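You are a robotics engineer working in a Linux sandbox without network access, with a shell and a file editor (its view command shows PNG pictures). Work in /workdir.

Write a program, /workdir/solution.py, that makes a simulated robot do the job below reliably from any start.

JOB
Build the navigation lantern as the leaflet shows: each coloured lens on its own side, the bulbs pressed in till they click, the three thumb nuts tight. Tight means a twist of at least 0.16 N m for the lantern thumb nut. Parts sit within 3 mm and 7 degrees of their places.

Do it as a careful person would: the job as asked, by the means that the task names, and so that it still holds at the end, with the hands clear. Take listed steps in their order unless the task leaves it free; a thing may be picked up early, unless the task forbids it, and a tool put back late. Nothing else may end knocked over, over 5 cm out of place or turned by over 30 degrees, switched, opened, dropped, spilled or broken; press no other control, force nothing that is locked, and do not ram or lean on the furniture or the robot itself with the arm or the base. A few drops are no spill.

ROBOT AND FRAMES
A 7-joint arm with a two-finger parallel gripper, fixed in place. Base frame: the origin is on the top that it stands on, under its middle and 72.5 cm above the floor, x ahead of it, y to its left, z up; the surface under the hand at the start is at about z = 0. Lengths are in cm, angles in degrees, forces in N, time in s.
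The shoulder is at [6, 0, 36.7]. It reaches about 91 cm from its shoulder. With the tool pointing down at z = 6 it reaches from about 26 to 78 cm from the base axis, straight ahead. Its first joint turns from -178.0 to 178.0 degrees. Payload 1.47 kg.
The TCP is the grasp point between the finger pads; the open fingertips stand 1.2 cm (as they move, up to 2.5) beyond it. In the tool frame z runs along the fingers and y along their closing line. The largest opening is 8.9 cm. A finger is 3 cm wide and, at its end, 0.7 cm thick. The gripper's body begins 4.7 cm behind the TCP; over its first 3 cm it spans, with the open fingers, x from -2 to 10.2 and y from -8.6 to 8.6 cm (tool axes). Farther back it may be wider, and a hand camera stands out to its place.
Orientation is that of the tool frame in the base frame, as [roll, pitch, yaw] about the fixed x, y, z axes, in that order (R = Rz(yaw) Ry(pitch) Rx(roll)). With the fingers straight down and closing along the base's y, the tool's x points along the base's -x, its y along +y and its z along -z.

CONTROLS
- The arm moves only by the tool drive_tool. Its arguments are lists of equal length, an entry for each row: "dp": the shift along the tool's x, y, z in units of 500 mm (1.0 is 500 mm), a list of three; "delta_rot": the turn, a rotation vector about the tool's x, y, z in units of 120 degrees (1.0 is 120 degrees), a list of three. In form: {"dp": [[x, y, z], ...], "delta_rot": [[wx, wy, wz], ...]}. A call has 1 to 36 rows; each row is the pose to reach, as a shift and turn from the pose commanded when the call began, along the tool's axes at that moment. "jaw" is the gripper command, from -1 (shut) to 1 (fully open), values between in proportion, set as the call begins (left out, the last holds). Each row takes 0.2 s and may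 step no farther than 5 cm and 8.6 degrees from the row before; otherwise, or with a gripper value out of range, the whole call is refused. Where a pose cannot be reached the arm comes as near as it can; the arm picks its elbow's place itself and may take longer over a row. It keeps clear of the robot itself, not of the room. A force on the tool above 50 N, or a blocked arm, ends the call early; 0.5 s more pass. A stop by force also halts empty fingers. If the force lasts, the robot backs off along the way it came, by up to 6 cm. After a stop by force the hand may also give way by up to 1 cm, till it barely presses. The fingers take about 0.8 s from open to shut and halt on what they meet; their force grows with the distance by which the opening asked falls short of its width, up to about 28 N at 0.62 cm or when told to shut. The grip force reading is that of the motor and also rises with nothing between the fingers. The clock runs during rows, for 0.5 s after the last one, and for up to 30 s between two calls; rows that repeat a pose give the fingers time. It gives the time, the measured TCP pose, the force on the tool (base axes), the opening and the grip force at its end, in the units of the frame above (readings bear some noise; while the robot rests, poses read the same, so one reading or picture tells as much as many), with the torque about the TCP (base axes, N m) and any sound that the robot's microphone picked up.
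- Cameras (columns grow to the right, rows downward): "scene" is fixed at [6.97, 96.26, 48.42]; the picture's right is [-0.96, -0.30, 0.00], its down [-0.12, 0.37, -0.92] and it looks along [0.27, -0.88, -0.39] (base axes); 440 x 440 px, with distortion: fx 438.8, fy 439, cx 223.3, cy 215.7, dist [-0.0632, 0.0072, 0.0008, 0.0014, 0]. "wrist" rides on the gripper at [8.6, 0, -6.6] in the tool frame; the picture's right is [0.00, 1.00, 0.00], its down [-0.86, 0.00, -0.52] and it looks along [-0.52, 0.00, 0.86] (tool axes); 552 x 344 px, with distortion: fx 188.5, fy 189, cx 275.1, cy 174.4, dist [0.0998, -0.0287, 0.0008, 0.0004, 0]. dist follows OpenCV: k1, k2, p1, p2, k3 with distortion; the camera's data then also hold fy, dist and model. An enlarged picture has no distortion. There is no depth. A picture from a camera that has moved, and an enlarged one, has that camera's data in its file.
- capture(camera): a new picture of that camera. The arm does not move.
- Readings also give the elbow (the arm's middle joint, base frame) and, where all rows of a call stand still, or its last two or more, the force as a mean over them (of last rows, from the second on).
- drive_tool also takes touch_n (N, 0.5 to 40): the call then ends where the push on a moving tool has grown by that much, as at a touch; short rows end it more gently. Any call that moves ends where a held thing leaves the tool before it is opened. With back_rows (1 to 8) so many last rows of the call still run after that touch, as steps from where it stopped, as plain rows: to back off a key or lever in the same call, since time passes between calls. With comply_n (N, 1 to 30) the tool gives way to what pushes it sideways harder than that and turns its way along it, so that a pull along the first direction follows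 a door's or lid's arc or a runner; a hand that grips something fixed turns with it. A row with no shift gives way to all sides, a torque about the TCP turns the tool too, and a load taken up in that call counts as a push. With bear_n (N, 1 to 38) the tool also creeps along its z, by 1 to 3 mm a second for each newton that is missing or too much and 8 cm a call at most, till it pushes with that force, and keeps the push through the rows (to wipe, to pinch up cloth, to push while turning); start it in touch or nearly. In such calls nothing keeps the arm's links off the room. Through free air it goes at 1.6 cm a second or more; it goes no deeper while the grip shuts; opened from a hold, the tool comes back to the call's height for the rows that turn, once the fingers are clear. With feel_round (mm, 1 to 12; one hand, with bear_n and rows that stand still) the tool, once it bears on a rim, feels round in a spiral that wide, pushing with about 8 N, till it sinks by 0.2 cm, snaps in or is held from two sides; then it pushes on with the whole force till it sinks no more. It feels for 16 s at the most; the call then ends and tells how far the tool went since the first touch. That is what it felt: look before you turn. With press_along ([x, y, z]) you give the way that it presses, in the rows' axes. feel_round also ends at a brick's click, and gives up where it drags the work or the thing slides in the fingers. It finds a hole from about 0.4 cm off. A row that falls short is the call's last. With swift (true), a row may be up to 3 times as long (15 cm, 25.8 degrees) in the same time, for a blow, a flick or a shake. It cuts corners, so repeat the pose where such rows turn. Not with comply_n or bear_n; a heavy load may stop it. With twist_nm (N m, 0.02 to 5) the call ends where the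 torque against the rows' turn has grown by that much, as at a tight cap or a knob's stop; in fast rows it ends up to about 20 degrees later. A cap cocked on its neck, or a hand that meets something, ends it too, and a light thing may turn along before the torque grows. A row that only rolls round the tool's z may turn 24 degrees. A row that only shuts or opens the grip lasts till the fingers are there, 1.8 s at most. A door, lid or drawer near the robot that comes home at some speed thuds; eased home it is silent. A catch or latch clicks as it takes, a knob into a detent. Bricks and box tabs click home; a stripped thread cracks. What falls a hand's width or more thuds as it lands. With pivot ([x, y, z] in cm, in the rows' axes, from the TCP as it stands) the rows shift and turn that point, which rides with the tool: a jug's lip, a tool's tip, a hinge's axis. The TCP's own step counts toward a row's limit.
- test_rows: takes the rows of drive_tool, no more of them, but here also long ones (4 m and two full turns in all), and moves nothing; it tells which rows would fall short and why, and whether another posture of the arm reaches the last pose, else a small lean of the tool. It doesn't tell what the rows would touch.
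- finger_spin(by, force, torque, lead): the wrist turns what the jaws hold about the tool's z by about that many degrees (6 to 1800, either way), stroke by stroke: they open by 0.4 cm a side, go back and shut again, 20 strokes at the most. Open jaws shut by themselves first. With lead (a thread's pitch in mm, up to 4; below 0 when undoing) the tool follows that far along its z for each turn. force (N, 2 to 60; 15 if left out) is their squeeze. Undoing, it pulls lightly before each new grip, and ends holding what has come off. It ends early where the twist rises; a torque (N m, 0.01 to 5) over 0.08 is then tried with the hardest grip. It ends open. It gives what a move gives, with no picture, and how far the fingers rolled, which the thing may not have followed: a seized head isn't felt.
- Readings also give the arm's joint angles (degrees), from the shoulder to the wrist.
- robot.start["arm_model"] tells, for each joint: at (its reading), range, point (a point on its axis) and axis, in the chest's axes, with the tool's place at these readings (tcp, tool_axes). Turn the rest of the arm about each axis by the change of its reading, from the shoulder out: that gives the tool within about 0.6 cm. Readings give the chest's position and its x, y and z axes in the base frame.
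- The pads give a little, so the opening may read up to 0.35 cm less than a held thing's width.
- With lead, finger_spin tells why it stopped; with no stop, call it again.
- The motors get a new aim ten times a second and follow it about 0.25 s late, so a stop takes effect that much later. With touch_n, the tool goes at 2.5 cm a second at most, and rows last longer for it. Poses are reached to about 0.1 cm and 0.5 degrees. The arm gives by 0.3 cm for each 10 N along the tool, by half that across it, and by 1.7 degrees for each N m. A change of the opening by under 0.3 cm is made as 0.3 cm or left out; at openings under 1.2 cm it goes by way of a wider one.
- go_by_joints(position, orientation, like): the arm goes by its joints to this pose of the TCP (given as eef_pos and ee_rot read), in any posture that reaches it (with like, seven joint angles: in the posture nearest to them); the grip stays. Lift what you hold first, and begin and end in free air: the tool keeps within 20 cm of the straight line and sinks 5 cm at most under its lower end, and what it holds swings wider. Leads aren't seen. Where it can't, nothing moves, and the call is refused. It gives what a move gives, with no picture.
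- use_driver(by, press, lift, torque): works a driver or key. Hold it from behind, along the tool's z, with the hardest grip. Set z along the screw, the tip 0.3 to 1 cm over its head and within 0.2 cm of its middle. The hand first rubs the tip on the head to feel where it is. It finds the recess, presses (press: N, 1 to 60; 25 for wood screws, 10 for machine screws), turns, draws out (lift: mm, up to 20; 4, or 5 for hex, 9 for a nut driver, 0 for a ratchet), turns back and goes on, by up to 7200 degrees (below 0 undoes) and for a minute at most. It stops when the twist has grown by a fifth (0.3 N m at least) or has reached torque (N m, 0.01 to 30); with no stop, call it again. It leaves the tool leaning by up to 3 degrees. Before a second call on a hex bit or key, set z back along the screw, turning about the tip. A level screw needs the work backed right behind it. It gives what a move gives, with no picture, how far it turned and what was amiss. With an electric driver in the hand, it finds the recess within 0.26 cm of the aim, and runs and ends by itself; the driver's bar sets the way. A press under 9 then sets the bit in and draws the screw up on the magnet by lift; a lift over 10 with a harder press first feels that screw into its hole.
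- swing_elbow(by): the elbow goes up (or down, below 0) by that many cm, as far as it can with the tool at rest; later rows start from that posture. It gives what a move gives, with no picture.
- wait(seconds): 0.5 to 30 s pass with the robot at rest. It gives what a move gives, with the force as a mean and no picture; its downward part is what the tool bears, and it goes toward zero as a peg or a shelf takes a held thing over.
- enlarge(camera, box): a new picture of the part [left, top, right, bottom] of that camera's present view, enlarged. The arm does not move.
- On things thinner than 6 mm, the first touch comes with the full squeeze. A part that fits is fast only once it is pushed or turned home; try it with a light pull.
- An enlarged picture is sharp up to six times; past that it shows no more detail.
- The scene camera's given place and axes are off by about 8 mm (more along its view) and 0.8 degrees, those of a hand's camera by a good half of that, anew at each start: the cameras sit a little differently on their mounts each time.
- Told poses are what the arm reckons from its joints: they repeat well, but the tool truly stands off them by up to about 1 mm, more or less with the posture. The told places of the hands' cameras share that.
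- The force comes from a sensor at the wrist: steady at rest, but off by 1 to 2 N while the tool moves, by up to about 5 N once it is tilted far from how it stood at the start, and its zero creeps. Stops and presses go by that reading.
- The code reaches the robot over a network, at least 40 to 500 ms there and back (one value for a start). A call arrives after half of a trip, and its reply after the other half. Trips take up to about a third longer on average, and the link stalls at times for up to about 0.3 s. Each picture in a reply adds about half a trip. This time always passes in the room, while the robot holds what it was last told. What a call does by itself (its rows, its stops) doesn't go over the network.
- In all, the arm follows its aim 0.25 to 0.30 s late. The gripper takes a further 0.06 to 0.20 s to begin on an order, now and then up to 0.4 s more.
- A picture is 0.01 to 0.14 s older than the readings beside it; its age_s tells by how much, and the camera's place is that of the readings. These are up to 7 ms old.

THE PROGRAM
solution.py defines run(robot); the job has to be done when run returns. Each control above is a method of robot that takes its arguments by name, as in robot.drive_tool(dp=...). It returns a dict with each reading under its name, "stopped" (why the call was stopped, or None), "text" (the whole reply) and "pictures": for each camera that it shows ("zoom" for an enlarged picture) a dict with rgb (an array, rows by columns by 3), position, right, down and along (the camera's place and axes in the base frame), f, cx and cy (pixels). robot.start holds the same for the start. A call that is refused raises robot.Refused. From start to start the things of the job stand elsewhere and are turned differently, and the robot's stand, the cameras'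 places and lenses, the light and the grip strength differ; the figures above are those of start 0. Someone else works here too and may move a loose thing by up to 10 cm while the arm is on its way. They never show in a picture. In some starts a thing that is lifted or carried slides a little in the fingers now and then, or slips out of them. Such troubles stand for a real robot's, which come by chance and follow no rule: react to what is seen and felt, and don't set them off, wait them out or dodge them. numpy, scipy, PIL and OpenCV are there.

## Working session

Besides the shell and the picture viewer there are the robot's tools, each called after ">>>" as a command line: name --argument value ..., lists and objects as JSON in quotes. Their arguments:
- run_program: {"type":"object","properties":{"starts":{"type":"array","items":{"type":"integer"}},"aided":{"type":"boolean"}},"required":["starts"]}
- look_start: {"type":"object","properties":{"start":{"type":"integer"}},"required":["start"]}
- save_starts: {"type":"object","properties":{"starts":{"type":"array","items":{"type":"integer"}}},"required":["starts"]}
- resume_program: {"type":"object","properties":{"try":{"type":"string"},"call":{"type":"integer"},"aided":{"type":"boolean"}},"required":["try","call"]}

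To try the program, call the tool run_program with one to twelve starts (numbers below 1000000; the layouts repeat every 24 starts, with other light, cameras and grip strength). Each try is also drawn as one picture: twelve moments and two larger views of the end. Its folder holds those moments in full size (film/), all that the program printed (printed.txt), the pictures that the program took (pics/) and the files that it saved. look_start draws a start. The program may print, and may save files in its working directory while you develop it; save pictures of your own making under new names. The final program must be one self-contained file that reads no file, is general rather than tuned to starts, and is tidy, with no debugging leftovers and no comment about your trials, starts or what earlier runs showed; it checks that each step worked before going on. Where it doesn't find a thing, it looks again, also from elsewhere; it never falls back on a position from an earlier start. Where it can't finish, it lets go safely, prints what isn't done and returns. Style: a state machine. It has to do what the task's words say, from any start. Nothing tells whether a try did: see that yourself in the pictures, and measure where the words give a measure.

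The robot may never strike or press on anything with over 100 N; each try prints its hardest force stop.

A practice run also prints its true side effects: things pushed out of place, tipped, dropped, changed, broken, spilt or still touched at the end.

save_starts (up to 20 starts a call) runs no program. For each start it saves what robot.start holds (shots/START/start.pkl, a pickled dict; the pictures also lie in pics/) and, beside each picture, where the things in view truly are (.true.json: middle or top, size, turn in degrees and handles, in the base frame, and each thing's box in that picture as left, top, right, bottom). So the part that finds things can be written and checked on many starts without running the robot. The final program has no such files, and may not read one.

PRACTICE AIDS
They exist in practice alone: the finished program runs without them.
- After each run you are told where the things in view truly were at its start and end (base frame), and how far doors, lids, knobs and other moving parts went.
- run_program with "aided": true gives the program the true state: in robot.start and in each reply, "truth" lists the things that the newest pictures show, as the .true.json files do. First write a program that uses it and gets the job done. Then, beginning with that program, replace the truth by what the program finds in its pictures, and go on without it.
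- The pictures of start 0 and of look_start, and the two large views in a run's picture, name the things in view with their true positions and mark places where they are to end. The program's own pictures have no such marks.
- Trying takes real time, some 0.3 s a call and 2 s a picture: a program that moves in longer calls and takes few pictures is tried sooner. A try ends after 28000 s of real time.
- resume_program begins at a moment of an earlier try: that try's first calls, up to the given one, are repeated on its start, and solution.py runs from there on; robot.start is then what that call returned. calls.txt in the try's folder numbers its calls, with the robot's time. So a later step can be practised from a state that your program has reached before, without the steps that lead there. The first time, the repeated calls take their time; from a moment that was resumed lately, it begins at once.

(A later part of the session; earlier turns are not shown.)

>>> run_program --starts '[2,9,0]'

```text
start 2: the program ran to its end; ended at 43 s after 37 calls; force stops 0; side effects: none; picture: runs/013_start2/film.png
truly, at the start (base frame, cm): lantern base middle [30.6, 7.0, 7.5], turned -88.0 degrees; light screen middle [20.5, -10.5, 3.1], turned -90.0 degrees; white stern lens middle [29.2, 32.5, 3.2], turned 50.0 degrees; light screen middle [20.5, -18.5, 3.1], turned -90.0 degrees; light screen middle [20.5, -26.5, 3.1], turned -90.0 degrees; middle deck middle [37.1, -14.9, 2.6], turned -179.0 degrees; round anchor lens middle [41.2, 22.1, 3.2], turned -152.0 degrees; lantern top middle [46.3, 40.8, 2.2], turned 32.0 degrees; lantern bulb middle [37.9, -25.3, 1.7], turned 160.0 degrees; lantern bulb middle [45.0, -26.2, 1.7], turned 23.0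 degrees; lantern bulb middle [26.5, -21.5, 2.7], turned -90.0 degrees; lantern bulb middle [31.8, -30.1, 1.7], turned 148.0 degrees; lantern thumb nut middle [32.5, -24.5, 1.7], turned -90.0 degrees; lantern thumb nut middle [40.6, -31.4, 1.7], turned 103.0 degrees; lantern thumb nut middle [39.7, -5.0, 1.0], turned -122.0 degrees; lens board middle [31.5, 31.3, 0.8], turned -96.0 degrees
truly, at the end (base frame, cm): lantern base middle [30.6, 7.0, 7.5], turned -88.0 degrees; light screen middle [20.5, -10.5, 3.1], turned -90.0 degrees; white stern lens middle [29.2, 32.5, 3.2], turned 50.0 degrees; light screen middle [20.5, -18.5, 3.1], turned -90.0 degrees; green starboard lens middle [21.2, 38.8, 3.2], turned -96.0 degrees; light screen middle [20.5, -26.5, 3.1], turned -90.0 degrees; middle deck middle [37.1, -14.9, 2.6], turned -179.0 degrees; round anchor lens middle [41.2, 22.1, 3.2], turned -152.0 degrees; lantern top middle [46.3, 40.8, 2.2], turned 32.0 degrees; lantern bulb middle [37.9, -25.3, 1.7], turned 160.0 degrees; lantern bulb middle [45.0, -26.2, 1.7], turned 23.0 degrees; lantern bulb middle [26.5, -21.5, 2.7], turned -90.0 degrees; lantern bulb middle [31.8, -30.1, 1.7], turned 148.0 degrees; lantern thumb nut middle [32.5, -24.5, 1.7], turned -90.0 degrees; lantern thumb nut middle [40.6, -31.4, 1.7], turned 103.0 degrees; lantern thumb nut middle [39.7, -5.0, 1.0], turned -122.0 degrees
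.6]
down [ 0.  -0.3 -0.3] [-0.12  0.19  0.  ] [-22.1 -31.    1.2 162.1   0.6  49.    8.6]
down [-0.1  0.1 -0. ] [-0.17  0.1   0.  ] [-22.  -30.6   1.2 162.5   0.6  48.1   8.6]
slow [ 0.   0.  -0.1] [-0.12  0.19  0.  ] [-22.  -29.1   1.2 163.3   0.6  45.9   8.6]
slow [ 0.2  0.  -0.1] [-0.12  0.19  0.  ] [-22.  -27.3   1.2 164.1   0.6  43.3   8.6]
slow [ 0.1  0.  -0.1] [-0.12  0.19  0.  ] [-22.  -25.6   1.2 164.9   0.6  40.8   8.7]
x [-0.2  0.  -0.1] [-0.17  0.1   0.  ] [-22.  -25.6   1.2 164.9   0.6  40.8   8.7]
x [-0.5  0.  -0.1] [-0.17  0.1   0.  ] [-22.  -25.6   1.2 164.9   0.6  40.8   8.7]
x [ 0.2 -0.8 -0.2] [-0.17  0.1   0.  ] [-22.  -25.3   1.2 164.7   0.6  40.7   8.6]
x [-0.2 -0.7 -0.2] [-0.17  0.1   0.  ] [-22.  -25.4   1.2 164.7   0.6  40.7   8.6]
x [-0.5 -0.7 -0.2] [-0.17  0.1   0.  ] [-22.  -25.4   1.2 164.7   0.6  40.7   8.6]
x [ 0.9 -0.3 -0.1] [-0.17  0.1   0.  ] [-22.  -25.    1.3 164.5   0.6  40.6   8.8]
x [ 0.4 -0.3 -0.2] [-0.17  0.1   0.  ] [-22.  -25.1   1.3 164.5   0.6  40.6   8.8]
x [ 0.1 -0.3 -0.2] [-0.17  0.1   0.  ] [-22.  -25.1   1.3 164.5   0.6  40.6   8.8]
y [ 0.1 -0.6 -0.2] [-0.17  0.1   0.  ] [-22.  -25.1   1.3 164.5   0.6  40.6   8.8]
y [ 0.1 -0.9 -0.2] [-0.17  0.1   0.  ] [-22.  -25.1   1.3 164.5   0.6  40.6   8.8]
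y [ 0.6 -0.4 -0.2] [-0.17  0.1   0.  ] [-21.8 -25.    1.4 164.5   0.7  40.6   8.9]
y [ 0.6 -0.8 -0.2] [-0.17  0.1   0.  ] [-21.9 -25.    1.4 164.5   0.7  40.6   8.9]
y [ 0.6 -1.1 -0.2] [-0.17  0.1   0.  ] [-21.9 -25.    1.4 164.5   0.7  40.6   8.9]
y [ 0.6 -1.4 -0.2] [-0.17  0.1   0.  ] [-21.9 -25.    1.4 164.5   0.7  40.6   8.9]
y [ 1.2 -0.7 -0.2] [-0.17  0.1   0.  ] [-21.8 -24.9   1.5 164.4   0.7  40.6   9.1]
y [ 0.1 -0.3 -0.2] [-0.17  0.1   0.  ] [-21.7 -25.2   1.5 164.6   0.8  40.6   9.1]
yz [ 0.3  0.  -0.2] [-0.17  0.1   0.  ] [-21.7 -24.8   1.5 164.7   0.8  40.1   9.1]
yz [0.6 0.1 0.4] [-0.17  0.1   0.  ] [-21.7 -24.4   1.5 164.8   0.8  39.7   9.1]
yz [-0.  -0.3 -0.3] [-0.12  0.19  0.  ] [-21.8 -24.    1.4 164.9   0.7  39.1   9. ]
yz [ 0.1 -0.2 -0.4] [-0.12  0.19  0.  ] [-21.8 -23.4   1.4 165.    0.7  38.5   9. ]
yz [ 0.6  0.1 -0. ] [-0.17  0.1   0.  ] [-21.8 -23.1   1.4 165.1   0.7  38.    9. ]
yz [-0.  -0.6 -0.4] [-0.09  0.05 -0.  ] [-21.9 -22.7   1.3 165.3   0.6  37.5   8.8]
 [32.24, -9.99, 18.56] [179.8, 0.0, -30.0] F [0.1, 0.0, -0.1] T [0.0, 0.01, 0.0] op 8.87 0.0 1.8s/1.0r ['mean force: [0.09, -0.02, -0.1]']
hold [-0.  -0.5 -0.4] [-0.17  0.1   0.  ] [-21.9 -22.7   1.3 165.3   0.6  37.4   8.9]
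t1 01:06:37

start 9: the program ran to its end; ended at 58 s after 42 calls; force stops 0; side effects: none; picture: runs/013_start9/film.png
truly, at the start (base frame, cm): lantern base middle [38.8, 14.7, 7.5], turned -5.0 degrees; red port lens middle [21.6, 32.5, 3.2], turned -85.0 degrees; light screen middle [20.5, -0.5, 3.1], turned -90.0 degrees; white stern lens middle [27.6, 33.6, 3.2], turned -85.0 degrees; light screen middle [20.5, -8.5, 3.1], turned -90.0 degrees; green starboard lens middle [20.4, 45.9, 3.2], turned -85.0 degrees; light screen middle [20.5, -16.5, 3.1], turned -90.0 degrees; middle deck middle [38.3, -3.2, 2.6], turned -90.0 degrees; round anchor lens middle [41.8, 36.7, 3.2], turned 158.0 degrees; lantern top middle [34.4, 51.3, 2.9], turned 142.0 degrees; lantern bulb middle [29.4, -0.8, 1.7], turned -57.0 degrees; lantern bulb middle [33.3, -19.4, 1.7], turned 19.0 degrees; lantern bulb middle [39.1, -20.0, 1.7], turned -30.0 degrees; lantern bulb middle [26.5, -17.5, 2.7], turned -90.0 degrees; lantern thumb nut middle [34.6, -13.7, 1.7], turned 95.0 degrees; lantern thumb nut middle [44.2, -13.0, 1.7], turned 45.0 degrees
truly, at the end (base frame, cm): lantern base middle [38.8, 14.7, 7.5], turned -5.0 degrees; red port lens middle [21.6, 32.5, 3.2], turned -85.0 degrees; light screen middle [20.5, -0.5, 3.1], turned -90.0 degrees; white stern lens middle [27.6, 33.6, 3.2], turned -85.0 degrees; light screen middle [20.5, -8.5, 3.1], turned -90.0 degrees; green starboard lens middle [20.4, 45.9, 3.2], turned -85.0 degrees; light screen middle [20.5, -16.5, 3.1], turned -90.0 degrees; middle deck middle [38.3, -3.2, 2.6], turned -90.0 degrees; round anchor lens middle [41.8, 36.7, 3.2], turned 158.0 degrees; lantern top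 middle [34.4, 51.3, 2.9], turned 142.0 degrees; lantern bulb middle [29.4, -0.8, 1.7], turned -57.0 degrees; lantern bulb middle [33.3, -19.4, 1.7], turned 19.0 degrees; lantern bulb middle [39.1, -20.0, 1.7], turned -30.0 degrees; lantern bulb middle [26.5, -17.5, 2.7], turned -90.0 degrees; lantern thumb nut middle [34.6, -13.7, 1.7], turned 95.0 degrees; lantern thumb nut middle [44.2, -13.0, 1.7], turned 45.0 degrees
90. -42.   0. 171.   0.  51. -90.] it found no way there; nothing moved
14 0 0 27 [-90. -14.   0. 169.   0.  25.  -0.] [-87. -14.  -4. 169.  -2.  25.   1.]
14 0 0 25 [-90. -19.   0. 173.   0.  26.  -0.] [-87. -19.  -4. 173.  -3.  26.   2.]
14 0 0 23.5 [-90. -23.   0. 176.   0.  27.  -0.] [-87. -23.  -4. 176.  -3.  27.   2.]
14 0 0 22 [-90. -27.   0. 179.   0.  28.  -0.] [-89. -27.  -1. 179.  -1.  28.   1.]
14 0 0 20.5 [-90. -32.   0. 182.   0.  30.  -0.] [-103.  -33.   22.  181.   22.   32.  -14.]
14 90 0 27 [-90. -14.   0. 169.   0.  25. -90.] [-90. -14.  -1. 169.   0.  25. -90.]
14 90 0 25 [-90. -19.   0. 173.   0.  26. -90.] [-89. -19.  -1. 173.  -0.  26. -90.]
14 90 0 23.5 [-90. -23.   0. 176.   0.  27. -90.] [-89. -23.  -1. 176.  -0.  26. -90.]
14 90 0 22 [-90. -27.   0. 179.   0.  28. -90.] [-89. -27.  -1. 179.  -1.  28. -89.]
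14 90 0 20.5 [-90. -32.   0. 182.   0.  30. -90.] it found no way there; nothing moved
14 0 -25 27 [-90.   3.   0. 147.  -0.  54.  -0.] [-87.   4.  -3. 147.   0.  54.  -0.]
14 0 -25 25 [-90.   0.   0. 151.  -0.  54.  -0.] [-87.   0.  -3. 151.   0.  53.  -0.]
14 0 -25 23.5 [-90.  -2.   0. 154.  -0.  53.  -0.] [-87.  -2.  -3. 154.  -0.  53.   0.]
14 0 -25 22 [-90.  -5.   0. 157.  -0.  53.  -0.] [-87.  -5.  -3. 157.  -0.  53.   0.]
14 0 -25 20.5 [-90.  -7.   0. 160.  -0.  52.  -0.] [-87.  -8.  -4. 160.  -1.  52.   0.]
14 0 -25 19 [-90. -10.   0. 163.  -0.  52.  -0.] [-86. -10.  -4. 163.  -1.  52.   0.]
14 0 -25 17 [-90. -14.   0. 167.  -0.  52.  -0.] [-86. -14.  -4. 167.  -1.  52.   1.]
14 0 -25 15 [-90. -19.   0. 171.  -0.  53.  -0.] [-86. -19.  -4. 171.  -2.  53.   1.]
14 0 -25 13 [-90. -24.   0. 174.  -0.  54.  -0.] [-87. -24.  -4. 174.  -2.  54.   1.]
22 0 -25 27 [-90.  -8.   0. 144.  -0.  70.  -0.] [-84.  -8.  -6. 144.  -1.  70.   1.]
22 0 -25 25 [-90. -12.   0. 147.  -0.  70.  -0.] [-84. -12.  -6. 148.  -1.  70.   1.]
22 0 -25 23.5 [-90. -15.   0. 150.  -0.  70.  -0.] [-88. -15.  -2. 150.  -1.  70.   0.]
22 0 -25 22 [-90. -18.   0. 153.  -0.  70.  -0.] [-87. -18.  -3. 153.  -1.  70.   1.]
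22 0 -25 20.5 [-90. -22.   0. 156.  -0.  71.  -0.] [-89. -22.  -1. 156.  -0.  71.   0.]
22 0 -25 19 [-90. -25.   0. 158.  -0.  72.  -0.] [-89. -25.  -1. 158.  -0.  72.   0.]
22 0 -25 17 [-90. -30.   0. 162.  -0.  73.  -0.] [-89. -30.  -1. 162.  -0.  73.   0.]
22 0 -25 15 [-90. -35.   0. 165.  -0.  75.  -0.] [-89. -36.  -1. 165.  -1.  75.   0.]
22 0 -25 13 [-90. -41.   0. 169.  -0.  78.  -0.] [-91. -42.   1. 169.   1.  78.  -1.]
t1 01:06:48

start 0: the program ran to its end; ended at 34 s after 22 calls; force stops 0; side effects: none; picture: runs/013_start0/film.png
truly, at the start (base frame, cm): lantern base middle [32.4, 7.0, 7.5], turned 88.0 degrees; red port lens middle [20.5, 23.0, 3.2], turned -90.0 degrees; light screen middle [20.5, -10.5, 3.1], turned -90.0 degrees; white stern lens middle [26.6, 25.5, 3.2], turned 85.0 degrees; light screen middle [20.5, -18.5, 3.1], turned -90.0 degrees; green starboard lens middle [20.5, 36.5, 3.2], turned -90.0 degrees; light screen middle [20.5, -26.5, 3.1], turned -90.0 degrees; middle deck middle [39.3, -15.4, 2.6], turned -90.0 degrees; round anchor lens middle [40.0, 21.6, 3.2], turned 105.0 degrees; lantern top middle [37.6, 43.0, 2.6], turned 38.0 degrees; lantern bulb middle [31.8, -4.1, 0.8], turned 63.0 degrees; lantern bulb middle [28.8, -17.2, 1.7], turned -39.0 degrees; lantern bulb middle [26.5, -21.5, 2.7], turned -90.0 degrees; lantern bulb middle [31.5, -35.5, 0.8], turned 12.0 degrees; lantern thumb nut middle [38.0, -24.9, 1.7], turned 97.0 degrees; lantern thumb nut middle [33.3, -31.0, 1.7], turned -25.0 degrees
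truly, at the end (base frame, cm): lantern base middle [32.4, 7.0, 7.5], turned 88.0 degrees; red port lens middle [20.5, 23.0, 3.2], turned -90.0 degrees; light screen middle [20.5, -10.5, 3.1], turned -90.0 degrees; white stern lens middle [26.6, 25.5, 3.2], turned 85.0 degrees; light screen middle [20.5, -18.5, 3.1], turned -90.0 degrees; green starboard lens middle [20.5, 36.5, 3.2], turned -90.0 degrees; light screen middle [20.5, -26.5, 3.1], turned -90.0 degrees; middle deck middle [39.3, -15.4, 2.6], turned -90.0 degrees; round anchor lens middle [40.0, 21.6, 3.2], turned 105.0 degrees; lantern top middle [37.6, 43.0, 2.6], turned 38.0 degrees; lantern bulb middle [28.8, -17.2, 1.7], turned -39.0 degrees; lantern bulb middle [26.5, -21.5, 2.7], turned -90.0 degrees; lantern bulb middle [31.5, -35.5, 0.8], turned 12.0 degrees; lantern thumb nut middle [38.0, -24.9, 1.7], turned 97.0 degrees; lantern thumb nut middle [33.3, -31.0, 1.7], turned -25.0 degrees; lantern thumb nut middle [42.7, -29.1, 1.7], turned 151.0 degrees
t0 01:06:10
30 0 0 27 [-90. -40.   0. 156.  -0.  64.   0.] [-90. -40.   0. 156.   0.  64.  -0.]
30 0 0 25 [-90. -45.   0. 158.  -0.  67.   0.] it found no way there; nothing moved
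14 -90 0 27 [-90. -14.   0. 169.  -0.  25.  90.] [-88. -14.  -2. 169.  -2.  25.  91.]
14 -90 0 25 [-90. -19.   0. 173.  -0.  26.  90.] [-88. -19.  -2. 173.  -2.  26.  91.]
14 -90 0 23.5 [-90. -23.   0. 176.  -0.  27.  90.] [-88. -22.  -2. 176.  -2.  27.  91.]
14 -90 0 22 [-90. -27.   0. 179.  -0.  28.  90.] [-90. -27.  -0. 179.  -0.  28.  90.]
14 -90 0 20.5 [-90. -32.   0. 182.  -0.  30.  90.] it found no way there; nothing moved
14 160 25 27 [ -94.    3.    0.  148.    8.   54. -171.] [ -84.    3.  -11.  148.    9.   54. -172.]
14 160 25 25 [ -95.   -0.    0.  152.    8.   53. -171.] [ -84.   -0.  -11.  152.    8.   53. -171.]
14 160 25 23.5 [ -95.   -3.    0.  155.    8.   52. -171.] [ -84.   -3.  -12.  155.    7.   52. -171.]
14 160 25 22 [ -95.   -5.    0.  158.    8.   52. -171.] [ -92.   -5.   -4.  158.    8.   52. -171.]
14 160 25 20.5 [ -95.   -8.    0.  161.    8.   52. -172.] [ -92.   -8.   -4.  161.    7.   52. -171.]
14 160 25 19 [ -96.  -11.    0.  164.    8.   52. -172.] [ -97.  -11.    1.  164.    8.   52. -172.]
14 160 25 17 [ -96.  -15.    0.  168.    7.   52. -172.] [ -94.  -15.   -3.  168.    7.   52. -172.]
14 160 25 15 [ -97.  -20.    0.  171.    7.   53. -172.] [ -94.  -20.   -3.  171.    6.   53. -172.]
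14 160 25 13 [ -98.  -25.    0.  175.    6.   54. -172.] [ -95.  -25.   -4.  175.    4.   54. -171.]
14 0 15 27 [-90. -19.   0. 181.  -0.   3.   0.] [-90. -19.  -4. 181. -10.   3.   6.]
  q4 25
t1 01:06:34
```

```bash
cd /workdir; for R in $(ls -d runs/* | tail -3); do echo $R;  cut -c1-160 $R/printed.txt | sed 's/  */ /g'; done
```

```text
runs/013_start0
t0 01:06:10
30 0 0 27 [-90. -40. 0. 156. -0. 64. 0.] [-90. -40. 0. 156. 0. 64. -0.]
30 0 0 25 [-90. -45. 0. 158. -0. 67. 0.] it found no way there; nothing moved
14 -90 0 27 [-90. -14. 0. 169. -0. 25. 90.] [-88. -14. -2. 169. -2. 25. 91.]
14 -90 0 25 [-90. -19. 0. 173. -0. 26. 90.] [-88. -19. -2. 173. -2. 26. 91.]
14 -90 0 23.5 [-90. -23. 0. 176. -0. 27. 90.] [-88. -22. -2. 176. -2. 27. 91.]
14 -90 0 22 [-90. -27. 0. 179. -0. 28. 90.] [-90. -27. -0. 179. -0. 28. 90.]
14 -90 0 20.5 [-90. -32. 0. 182. -0. 30. 90.] it found no way there; nothing moved
14 160 25 27 [ -94. 3. 0. 148. 8. 54. -171.] [ -84. 3. -11. 148. 9. 54. -172.]
14 160 25 25 [ -95. -0. 0. 152. 8. 53. -171.] [ -84. -0. -11. 152. 8. 53. -171.]
14 160 25 23.5 [ -95. -3. 0. 155. 8. 52. -171.] [ -84. -3. -12. 155. 7. 52. -171.]
14 160 25 22 [ -95. -5. 0. 158. 8. 52. -171.] [ -92. -5. -4. 158. 8. 52. -171.]
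14 160 25 20.5 [ -95. -8. 0. 161. 8. 52. -172.] [ -92. -8. -4. 161. 7. 52. -171.]
14 160 25 19 [ -96. -11. 0. 164. 8. 52. -172.] [ -97. -11. 1. 164. 8. 52. -172.]
14 160 25 17 [ -96. -15. 0. 168. 7. 52. -172.] [ -94. -15. -3. 168. 7. 52. -172.]
14 160 25 15 [ -97. -20. 0. 171. 7. 53. -172.] [ -94. -20. -3. 171. 6. 53. -172.]
14 160 25 13 [ -98. -25. 0. 175. 6. 54. -172.] [ -95. -25. -4. 175. 4. 54. -171.]
14 0 15 27 [-90. -19. 0. 181. -0. 3. 0.] [-90. -19. -4. 181. -10. 3. 6.]
 q4 25
t1 01:06:34
runs/013_start2
t0 01:06:08
 [32.0, -10.04, 25.98] [179.8, 0.0, -30.0] F [0.2, 0.1, -0.1] T [-0.02, 0.03, -0.01] op 8.87 0.1 1.0s/0.7r ['mean force: [0.2, 0.08, 0.03]']
hold [ 0. -0.4 -0.2] [-0.17 0.1 0. ] [-22.2 -34.5 1.1 159.2 0.6 55.3 8.5]
down [-0.5 0. 0.3] [-0.12 0.19 0. ] [-22.1 -34.3 1.1 159.7 0.6 54.6 8.5]
down [-0.1 -0.2 0.2] [-0.17 0.1 0. ] [-22.1 -33.7 1.2 160.1 0.6 53.7 8.5]
down [ 0. -0.2 0.1] [-0.12 0.19 0. ] [-22.1 -33.2 1.2 160.5 0.6 52.8 8.5]
down [ 0.3 -0.3 -0.3] [-0.12 0.19 0. ] [-22.1 -32.6 1.2 160.9 0.6 51.8 8.5]
down [-0.7 0. -0.5] [-0.12 0.19 0. ] [-22.1 -32.3 1.2 161.5 0.6 50.9 8.6]
down [-0.1 -0.1 -0. ] [-0.09 0.05 -0. ] [-22.1 -31.7 1.2 161.7 0.6 50. 8.6]
down [ 0. -0.3 -0.3] [-0.12 0.19 0. ] [-22.1 -31. 1.2 162.1 0.6 49. 8.6]
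down [-0.1 0.1 -0. ] [-0.17 0.1 0. ] [-22. -30.6 1.2 162.5 0.6 48.1 8.6]
slow [ 0. 0. -0.1] [-0.12 0.19 0. ] [-22. -29.1 1.2 163.3 0.6 45.9 8.6]
slow [ 0.2 0. -0.1] [-0.12 0.19 0. ] [-22. -27.3 1.2 164.1 0.6 43.3 8.6]
slow [ 0.1 0. -0.1] [-0.12 0.19 0. ] [-22. -25.6 1.2 164.9 0.6 40.8 8.7]
x [-0.2 0. -0.1] [-0.17 0.1 0. ] [-22. -25.6 1.2 164.9 0.6 40.8 8.7]
x [-0.5 0. -0.1] [-0.17 0.1 0. ] [-22. -25.6 1.2 164.9 0.6 40.8 8.7]
x [ 0.2 -0.8 -0.2] [-0.17 0.1 0. ] [-22. -25.3 1.2 164.7 0.6 40.7 8.6]
x [-0.2 -0.7 -0.2] [-0.17 0.1 0. ] [-22. -25.4 1.2 164.7 0.6 40.7 8.6]
x [-0.5 -0.7 -0.2] [-0.17 0.1 0. ] [-22. -25.4 1.2 164.7 0.6 40.7 8.6]
x [ 0.9 -0.3 -0.1] [-0.17 0.1 0. ] [-22. -25. 1.3 164.5 0.6 40.6 8.8]
x [ 0.4 -0.3 -0.2] [-0.17 0.1 0. ] [-22. -25.1 1.3 164.5 0.6 40.6 8.8]
x [ 0.1 -0.3 -0.2] [-0.17 0.1 0. ] [-22. -25.1 1.3 164.5 0.6 40.6 8.8]
y [ 0.1 -0.6 -0.2] [-0.17 0.1 0. ] [-22. -25.1 1.3 164.5 0.6 40.6 8.8]
y [ 0.1 -0.9 -0.2] [-0.17 0.1 0. ] [-22. -25.1 1.3 164.5 0.6 40.6 8.8]
y [ 0.6 -0.4 -0.2] [-0.17 0.1 0. ] [-21.8 -25. 1.4 164.5 0.7 40.6 8.9]
y [ 0.6 -0.8 -0.2] [-0.17 0.1 0. ] [-21.9 -25. 1.4 164.5 0.7 40.6 8.9]
y [ 0.6 -1.1 -0.2] [-0.17 0.1 0. ] [-21.9 -25. 1.4 164.5 0.7 40.6 8.9]
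y [ 0.6 -1.4 -0.2] [-0.17 0.1 0. ] [-21.9 -25. 1.4 164.5 0.7 40.6 8.9]
y [ 1.2 -0.7 -0.2] [-0.17 0.1 0. ] [-21.8 -24.9 1.5 164.4 0.7 40.6 9.1]
y [ 0.1 -0.3 -0.2] [-0.17 0.1 0. ] [-21.7 -25.2 1.5 164.6 0.8 40.6 9.1]
yz [ 0.3 0. -0.2] [-0.17 0.1 0. ] [-21.7 -24.8 1.5 164.7 0.8 40.1 9.1]
yz [0.6 0.1 0.4] [-0.17 0.1 0. ] [-21.7 -24.4 1.5 164.8 0.8 39.7 9.1]
yz [-0. -0.3 -0.3] [-0.12 0.19 0. ] [-21.8 -24. 1.4 164.9 0.7 39.1 9. ]
yz [ 0.1 -0.2 -0.4] [-0.12 0.19 0. ] [-21.8 -23.4 1.4 165. 0.7 38.5 9. ]
yz [ 0.6 0.1 -0. ] [-0.17 0.1 0. ] [-21.8 -23.1 1.4 165.1 0.7 38. 9. ]
yz [-0. -0.6 -0.4] [-0.09 0.05 -0. ] [-21.9 -22.7 1.3 165.3 0.6 37.5 8.8]
 [32.24, -9.99, 18.56] [179.8, 0.0, -30.0] F [0.1, 0.0, -0.1] T [0.0, 0.01, 0.0] op 8.87 0.0 1.8s/1.0r ['mean force: [0.09, -0.02, -0.1]']
hold [-0. -0.5 -0.4] [-0.17 0.1 0. ] [-21.9 -22.7 1.3 165.3 0.6 37.4 8.9]
t1 01:06:37
runs/013_start9
t0 01:06:10
22 0 0 27 [-90. -32. 0. 165. 0. 47. -0.] [-88. -32. -2. 165. -1. 47. 1.]
22 0 0 25 [-90. -37. 0. 168. 0. 49. -0.] [-88. -37. -2. 168. -2. 49. 1.]
22 0 0 23.5 [-90. -42. 0. 171. 0. 51. -0.] [-90. -42. 1. 170. 0. 51. -0.]
22 0 0 22 [-90. -47. 0. 173. 0. 54. -0.] it found no way there; nothing moved
22 90 0 27 [-90. -32. 0. 165. 0. 47. -90.] [-90. -32. -1. 165. -0. 47. -90.]
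22 90 0 25 [-90. -37. 0. 168. 0. 49. -90.] [-89. -37. -1. 168. -0. 49. -90.]
22 90 0 23.5 [-90. -42. 0. 171. 0. 51. -90.] it found no way there; nothing moved
14 0 0 27 [-90. -14. 0. 169. 0. 25. -0.] [-87. -14. -4. 169. -2. 25. 1.]
14 0 0 25 [-90. -19. 0. 173. 0. 26. -0.] [-87. -19. -4. 173. -3. 26. 2.]
14 0 0 23.5 [-90. -23. 0. 176. 0. 27. -0.] [-87. -23. -4. 176. -3. 27. 2.]
14 0 0 22 [-90. -27. 0. 179. 0. 28. -0.] [-89. -27. -1. 179. -1. 28. 1.]
14 0 0 20.5 [-90. -32. 0. 182. 0. 30. -0.] [-103. -33. 22. 181. 22. 32. -14.]
14 90 0 27 [-90. -14. 0. 169. 0. 25. -90.] [-90. -14. -1. 169. 0. 25. -90.]
14 90 0 25 [-90. -19. 0. 173. 0. 26. -90.] [-89. -19. -1. 173. -0. 26. -90.]
14 90 0 23.5 [-90. -23. 0. 176. 0. 27. -90.] [-89. -23. -1. 176. -0. 26. -90.]
14 90 0 22 [-90. -27. 0. 179. 0. 28. -90.] [-89. -27. -1. 179. -1. 28. -89.]
14 90 0 20.5 [-90. -32. 0. 182. 0. 30. -90.] it found no way there; nothing moved
14 0 -25 27 [-90. 3. 0. 147. -0. 54. -0.] [-87. 4. -3. 147. 0. 54. -0.]
14 0 -25 25 [-90. 0. 0. 151. -0. 54. -0.] [-87. 0. -3. 151. 0. 53. -0.]
14 0 -25 23.5 [-90. -2. 0. 154. -0. 53. -0.] [-87. -2. -3. 154. -0. 53. 0.]
14 0 -25 22 [-90. -5. 0. 157. -0. 53. -0.] [-87. -5. -3. 157. -0. 53. 0.]
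14 0 -25 20.5 [-90. -7. 0. 160. -0. 52. -0.] [-87. -8. -4. 160. -1. 52. 0.]
14 0 -25 19 [-90. -10. 0. 163. -0. 52. -0.] [-86. -10. -4. 163. -1. 52. 0.]
14 0 -25 17 [-90. -14. 0. 167. -0. 52. -0.] [-86. -14. -4. 167. -1. 52. 1.]
14 0 -25 15 [-90. -19. 0. 171. -0. 53. -0.] [-86. -19. -4. 171. -2. 53. 1.]
14 0 -25 13 [-90. -24. 0. 174. -0. 54. -0.] [-87. -24. -4. 174. -2. 54. 1.]
22 0 -25 27 [-90. -8. 0. 144. -0. 70. -0.] [-84. -8. -6. 144. -1. 70. 1.]
22 0 -25 25 [-90. -12. 0. 147. -0. 70. -0.] [-84. -12. -6. 148. -1. 70. 1.]
22 0 -25 23.5 [-90. -15. 0. 150. -0. 70. -0.] [-88. -15. -2. 150. -1. 70. 0.]
22 0 -25 22 [-90. -18. 0. 153. -0. 70. -0.] [-87. -18. -3. 153. -1. 70. 1.]
22 0 -25 20.5 [-90. -22. 0. 156. -0. 71. -0.] [-89. -22. -1. 156. -0. 71. 0.]
22 0 -25 19 [-90. -25. 0. 158. -0. 72. -0.] [-89. -25. -1. 158. -0. 72. 0.]
22 0 -25 17 [-90. -30. 0. 162. -0. 73. -0.] [-89. -30. -1. 162. -0. 73. 0.]
22 0 -25 15 [-90. -35. 0. 165. -0. 75. -0.] [-89. -36. -1. 165. -1. 75. 0.]
22 0 -25 13 [-90. -41. 0. 169. -0. 78. -0.] [-91. -42. 1. 169. 1. 78. -1.]
t1 01:06:48
```

```bash
cd /workdir; ls; ls dev runs; wc -l dev/*.py; cat dev/mot.py dev/chain.py dev/exp.py
```

```text
dev
pics
runs
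shots
solution.py
start0
tl.py
dev:
ba0.py
chain.py
exp.py
geo1.py
grid.py
kin0.py
mot.py
sheet.py
vis0.py

runs:
002_start1
004_start0
005_start0
006_start0
007_start0
008_start0
009_start0
010_start20
011_start20
012_start0
013_start0
013_start2
013_start9
   44 dev/ba0.py
   47 dev/chain.py
   36 dev/exp.py
   30 dev/geo1.py
   22 dev/grid.py
   19 dev/kin0.py
   50 dev/mot.py
    9 dev/sheet.py
   20 dev/vis0.py
  277 total
import numpy as np, cv2, math, pickle
from scipy.spatial.transform import Rotation as Rot

def rpy(a): return Rot.from_euler('xyz', a, degrees=True).as_matrix()
def rz(a): return Rot.from_euler('z', a, degrees=True).as_matrix()
def ry(a): return Rot.from_euler('y', a, degrees=True).as_matrix()
def rx(a): return Rot.from_euler('x', a, degrees=True).as_matrix()
DOWN = np.diag([-1., 1., -1.])
class Arm:
    def __init__(s, robot):
        s.r = robot; s.last = robot.start
        s.p = np.array(robot.start['eef_pos'], float); s.R = rpy(robot.start['ee_rot'])
    def rows(s, p, R, step=4.5, turn=8.0):
        d = s.R.T @ (np.array(p, float) - s.p); w = Rot.from_matrix(s.R.T @ R).as_rotvec(degrees=True)
        n = max(1, math.ceil(np.linalg.norm(d)/step), math.ceil(np.linalg.norm(w)/turn))
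        return [list(d*(i+1)/n/50) for i in range(n)], [list(w*(i+1)/n/120) for i in range(n)]
    def go(s, p, R, step=4.5, turn=8.0, **k):
        dp, dr = s.rows(p, R, step, turn)
        s.last = s.r.drive_tool(dp=dp, delta_rot=dr, **k)
        if s.last['stopped']:
            print('STOP', s.last['stopped'])
            s.p = np.array(s.last['eef_pos'], float); s.R = rpy(s.last['ee_rot'])
        else:
            s.p = np.array(p, float); s.R = R
        return s.last
CAM_P = np.array([8.6,0,-6.6]); CAM_TILT=31.2
def campose(target, dist, az, el):
    """tool pose with the camera looking at target; az: heading of the look, el: 90 straight down"""
    R = rz(az) @ DOWN @ ry(CAM_TILT-(90-el))
    along = R @ np.array([-math.sin(math.radians(CAM_TILT)),0,math.cos(math.radians(CAM_TILT))])
    c = np.array(target,float)-dist*along
    return c - R@CAM_P, R
def mosaic(robot, name, box, nx, ny, out_f):
    l,t,r,b = box
    W=int((r-l)*out_f/188.5); H=int((b-t)*out_f/188.5)
    out=np.zeros((H,W,3),np.uint8)
    cx=(275-l)*out_f/188.5; cy=(174-t)*out_f/188.5
    for j in range(ny):
        for i in range(nx):
            bx=[l+(r-l)*i/nx-3, t+(b-t)*j/ny-3, l+(r-l)*(i+1)/nx+3, t+(b-t)*(j+1)/ny+3]
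            z=robot.enlarge(camera='wrist', box=[int(v) for v in bx])['pictures']['zoom']
            k=out_f/z['f']
            M=np.array([[k,0,cx-k*z['cx']],[0,k,cy-k*z['cy']]])
            im=cv2.warpAffine(z['rgb'],M,(W,H),flags=cv2.INTER_CUBIC)
            m=cv2.warpAffine(np.ones(z['rgb'].shape[:2],np.uint8),M,(W,H),flags=cv2.INTER_NEAREST)
            m=cv2.erode(m,np.ones((5,5),np.uint8))>0
            out[m]=im[m]
    cv2.imwrite(name+'.png', out[:,:,::-1])
    d={k:v for k,v in z.items() if k!='rgb'}; d.update(f=out_f,cx=cx,cy=cy)
    pickle.dump(d,open(name+'.pkl','wb'))

def turns(axis, deg):
    """Rotation matrices about one axis by a batch of angles."""
    a = np.radians(np.asarray(deg, float))[..., None, None]
    k = np.cross(np.eye(3), axis)
    return np.eye(3) + np.sin(a) * k + (1 - np.cos(a)) * (k @ k)

class Chain:
    def __init__(self, start):
        model, chest = start['arm_model'], np.array(start['chest position'])
        self.at = np.array(model['at'])
        self.low, self.high = np.array(model['range']).T
        self.axes = np.array(model['axis']); self.axes /= np.linalg.norm(self.axes, axis=1)[:, None]
        self.points = np.array(model['point']) + chest
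        self.tcp = np.array(model['tcp']) + chest
        self.tool = Rot.from_matrix(np.array(model['tool_axes']).T).as_matrix()
    def forward(self, q):
        q = np.atleast_2d(q)
        R = np.tile(np.eye(3), (len(q), 1, 1)); t = np.zeros((len(q), 3))
        points, axes = [], []
        for i in range(7):
            points.append(R @ self.points[i] + t); axes.append(R @ self.axes[i])
            R = R @ turns(self.axes[i], q[:, i] - self.at[i])
            t = points[-1] - R @ self.points[i]
        return R @ self.tcp + t, R @ self.tool, np.stack(points, 1), np.stack(axes, 1)
    def solve(self, p, R, q, free=np.ones(7), rounds=25):
        q = np.array(q, float)
        for _ in range(rounds):
            at, turn, points, axes = self.forward(q)
            err = np.concatenate([p - at, 20 * Rot.from_matrix(R @ turn.transpose(0, 2, 1)).as_rotvec()], 1)
            J = np.concatenate([np.cross(axes, at[:, None] - points), 20 * axes], 2) * free[:, None]
            H = J.transpose(0, 2, 1) @ J + 1.0 * np.eye(6)
            step = np.degrees((J @ np.linalg.solve(H, err[..., None]))[..., 0])
            q += step * np.minimum(1, 25 / (abs(step).max(1, keepdims=True) + 1e-9))
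        return q, np.linalg.norm(err, axis=1)
    def natural(self, p, R, swing=0):
        p = np.atleast_2d(p); R = R.reshape(-1, 3, 3)
        d = p - 20 * R[:, :, 2] - self.points[0]
        q = np.tile([0., -20, swing, 120, 0, 80, 0], (len(p), 1))
        q[:, 0] = np.degrees(np.arctan2(d[:, 1], d[:, 0]))
        r = np.clip((np.hypot(d[:, 0], d[:, 1]) - 20) / 50, 0, 1)
        q[:, 1] = -10 + 70 * r ** 2; q[:, 3] = 170 - 110 * r
        q[:, 5] = 180 - q[:, 1] - q[:, 3]
        turn = self.forward(q)[1].transpose(0, 2, 1) @ R
        q[:, 6] = np.degrees(np.arctan2(turn[:, 1, 0] - turn[:, 0, 1], turn[:, 0, 0] + turn[:, 1, 1]))
        q, err = self.solve(p, R, q, np.array([1, 1, 0, 1, 1, 1, 1.]))
        return (q + 180) % 360 - 180 + np.array([0,0,0,360,0,0,0])*(((q + 180) % 360 - 180) < -90), err

import time
class X:
    def __init__(s,robot):
        s.r=robot; s.ch=Chain(robot.start); s.take(robot.start); s.n=0
    def take(s,r):
        s.last=r; s.p=np.array(r['eef_pos']); s.R=rpy(r['ee_rot']); s.q=np.array(r['joint angles']); return r
    def call(s,name,tag='',**k):
        t=time.time(); c=s.last['clock']; r=s.take(getattr(s.r,name)(**k))
        ex=[l for l in r['text'].split('\n') if l.split(':')[0] not in ('clock','eef_pos','ee_rot','ft_force','wrist_torque','opening','gripper_force','joint angles','elbow','chest position','chest axes',"joints allow a turn about the tool's z of")]
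        if tag or ex: print(tag,r['eef_pos'],r['ee_rot'],'F',r['ft_force'],'T',r['wrist_torque'],'op',r['opening'],r['gripper_force'],'%.1fs/%.1fr'%(r['clock']-c,time.time()-t),ex)
        return r
    def go(s,p,R=None,step=4.5,hold=0,tag='',**k):
        R=s.R if R is None else R
        dp,dr=Arm.rows(s,p,R,step)
        return s.call('drive_tool',tag,dp=dp+dp[-1:]*hold,delta_rot=dr+dr[-1:]*hold,**k)
    def jaw(s,w,tag='jaw',rows=1):
        return s.call('drive_tool',tag,dp=[[0,0,0]]*rows,delta_rot=[[0,0,0]]*rows,jaw=float(np.clip(w/8.88*2-1,-1,1)))
    def jgo(s,p,R,tag=''):
        q,e=s.ch.natural(np.array(p,float),R)
        return s.call('go_by_joints',tag,position=list(map(float,p)),orientation=list(Rot.from_matrix(R).as_euler('xyz',degrees=True)),like=list(q[0]))
    def fine(s,p,R,n=3,tag=''):
        for i in range(n):
            s.go(p,R); e=s.p-p; w=Rot.from_matrix(s.R@R.T).as_rotvec(degrees=True)
            if tag: print('   ',tag,(e*10).round(1),w.round(2))
            if np.hypot(*e[:2])<0.02 and abs(w).max()<0.2: break
    def best(s,p,hs):
        Rs=np.array([rz(h)@DOWN for h in hs]); q,e=s.ch.natural(np.tile(p,(len(hs),1)).astype(float),Rs)
        return Rs[np.argmin(abs(q[:,6]))]
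    def pic(s,name,box=(175,150,375,275)):
        t=time.time(); z=s.r.enlarge(camera='wrist',box=list(box))['pictures']['zoom']; 
        pickle.dump((z,s.p,s.R),open(name+'.pkl','wb')); return z
    def truth(s,*names):
        r=s.r.wait(seconds=.5)
        for t in r.get('truth',[]):
            if any(n in t['name'] for n in names): print('      TRUTH',t['name'],t['centre'],t['yaw'],t['tilt'],t['foot_top_z'])
```

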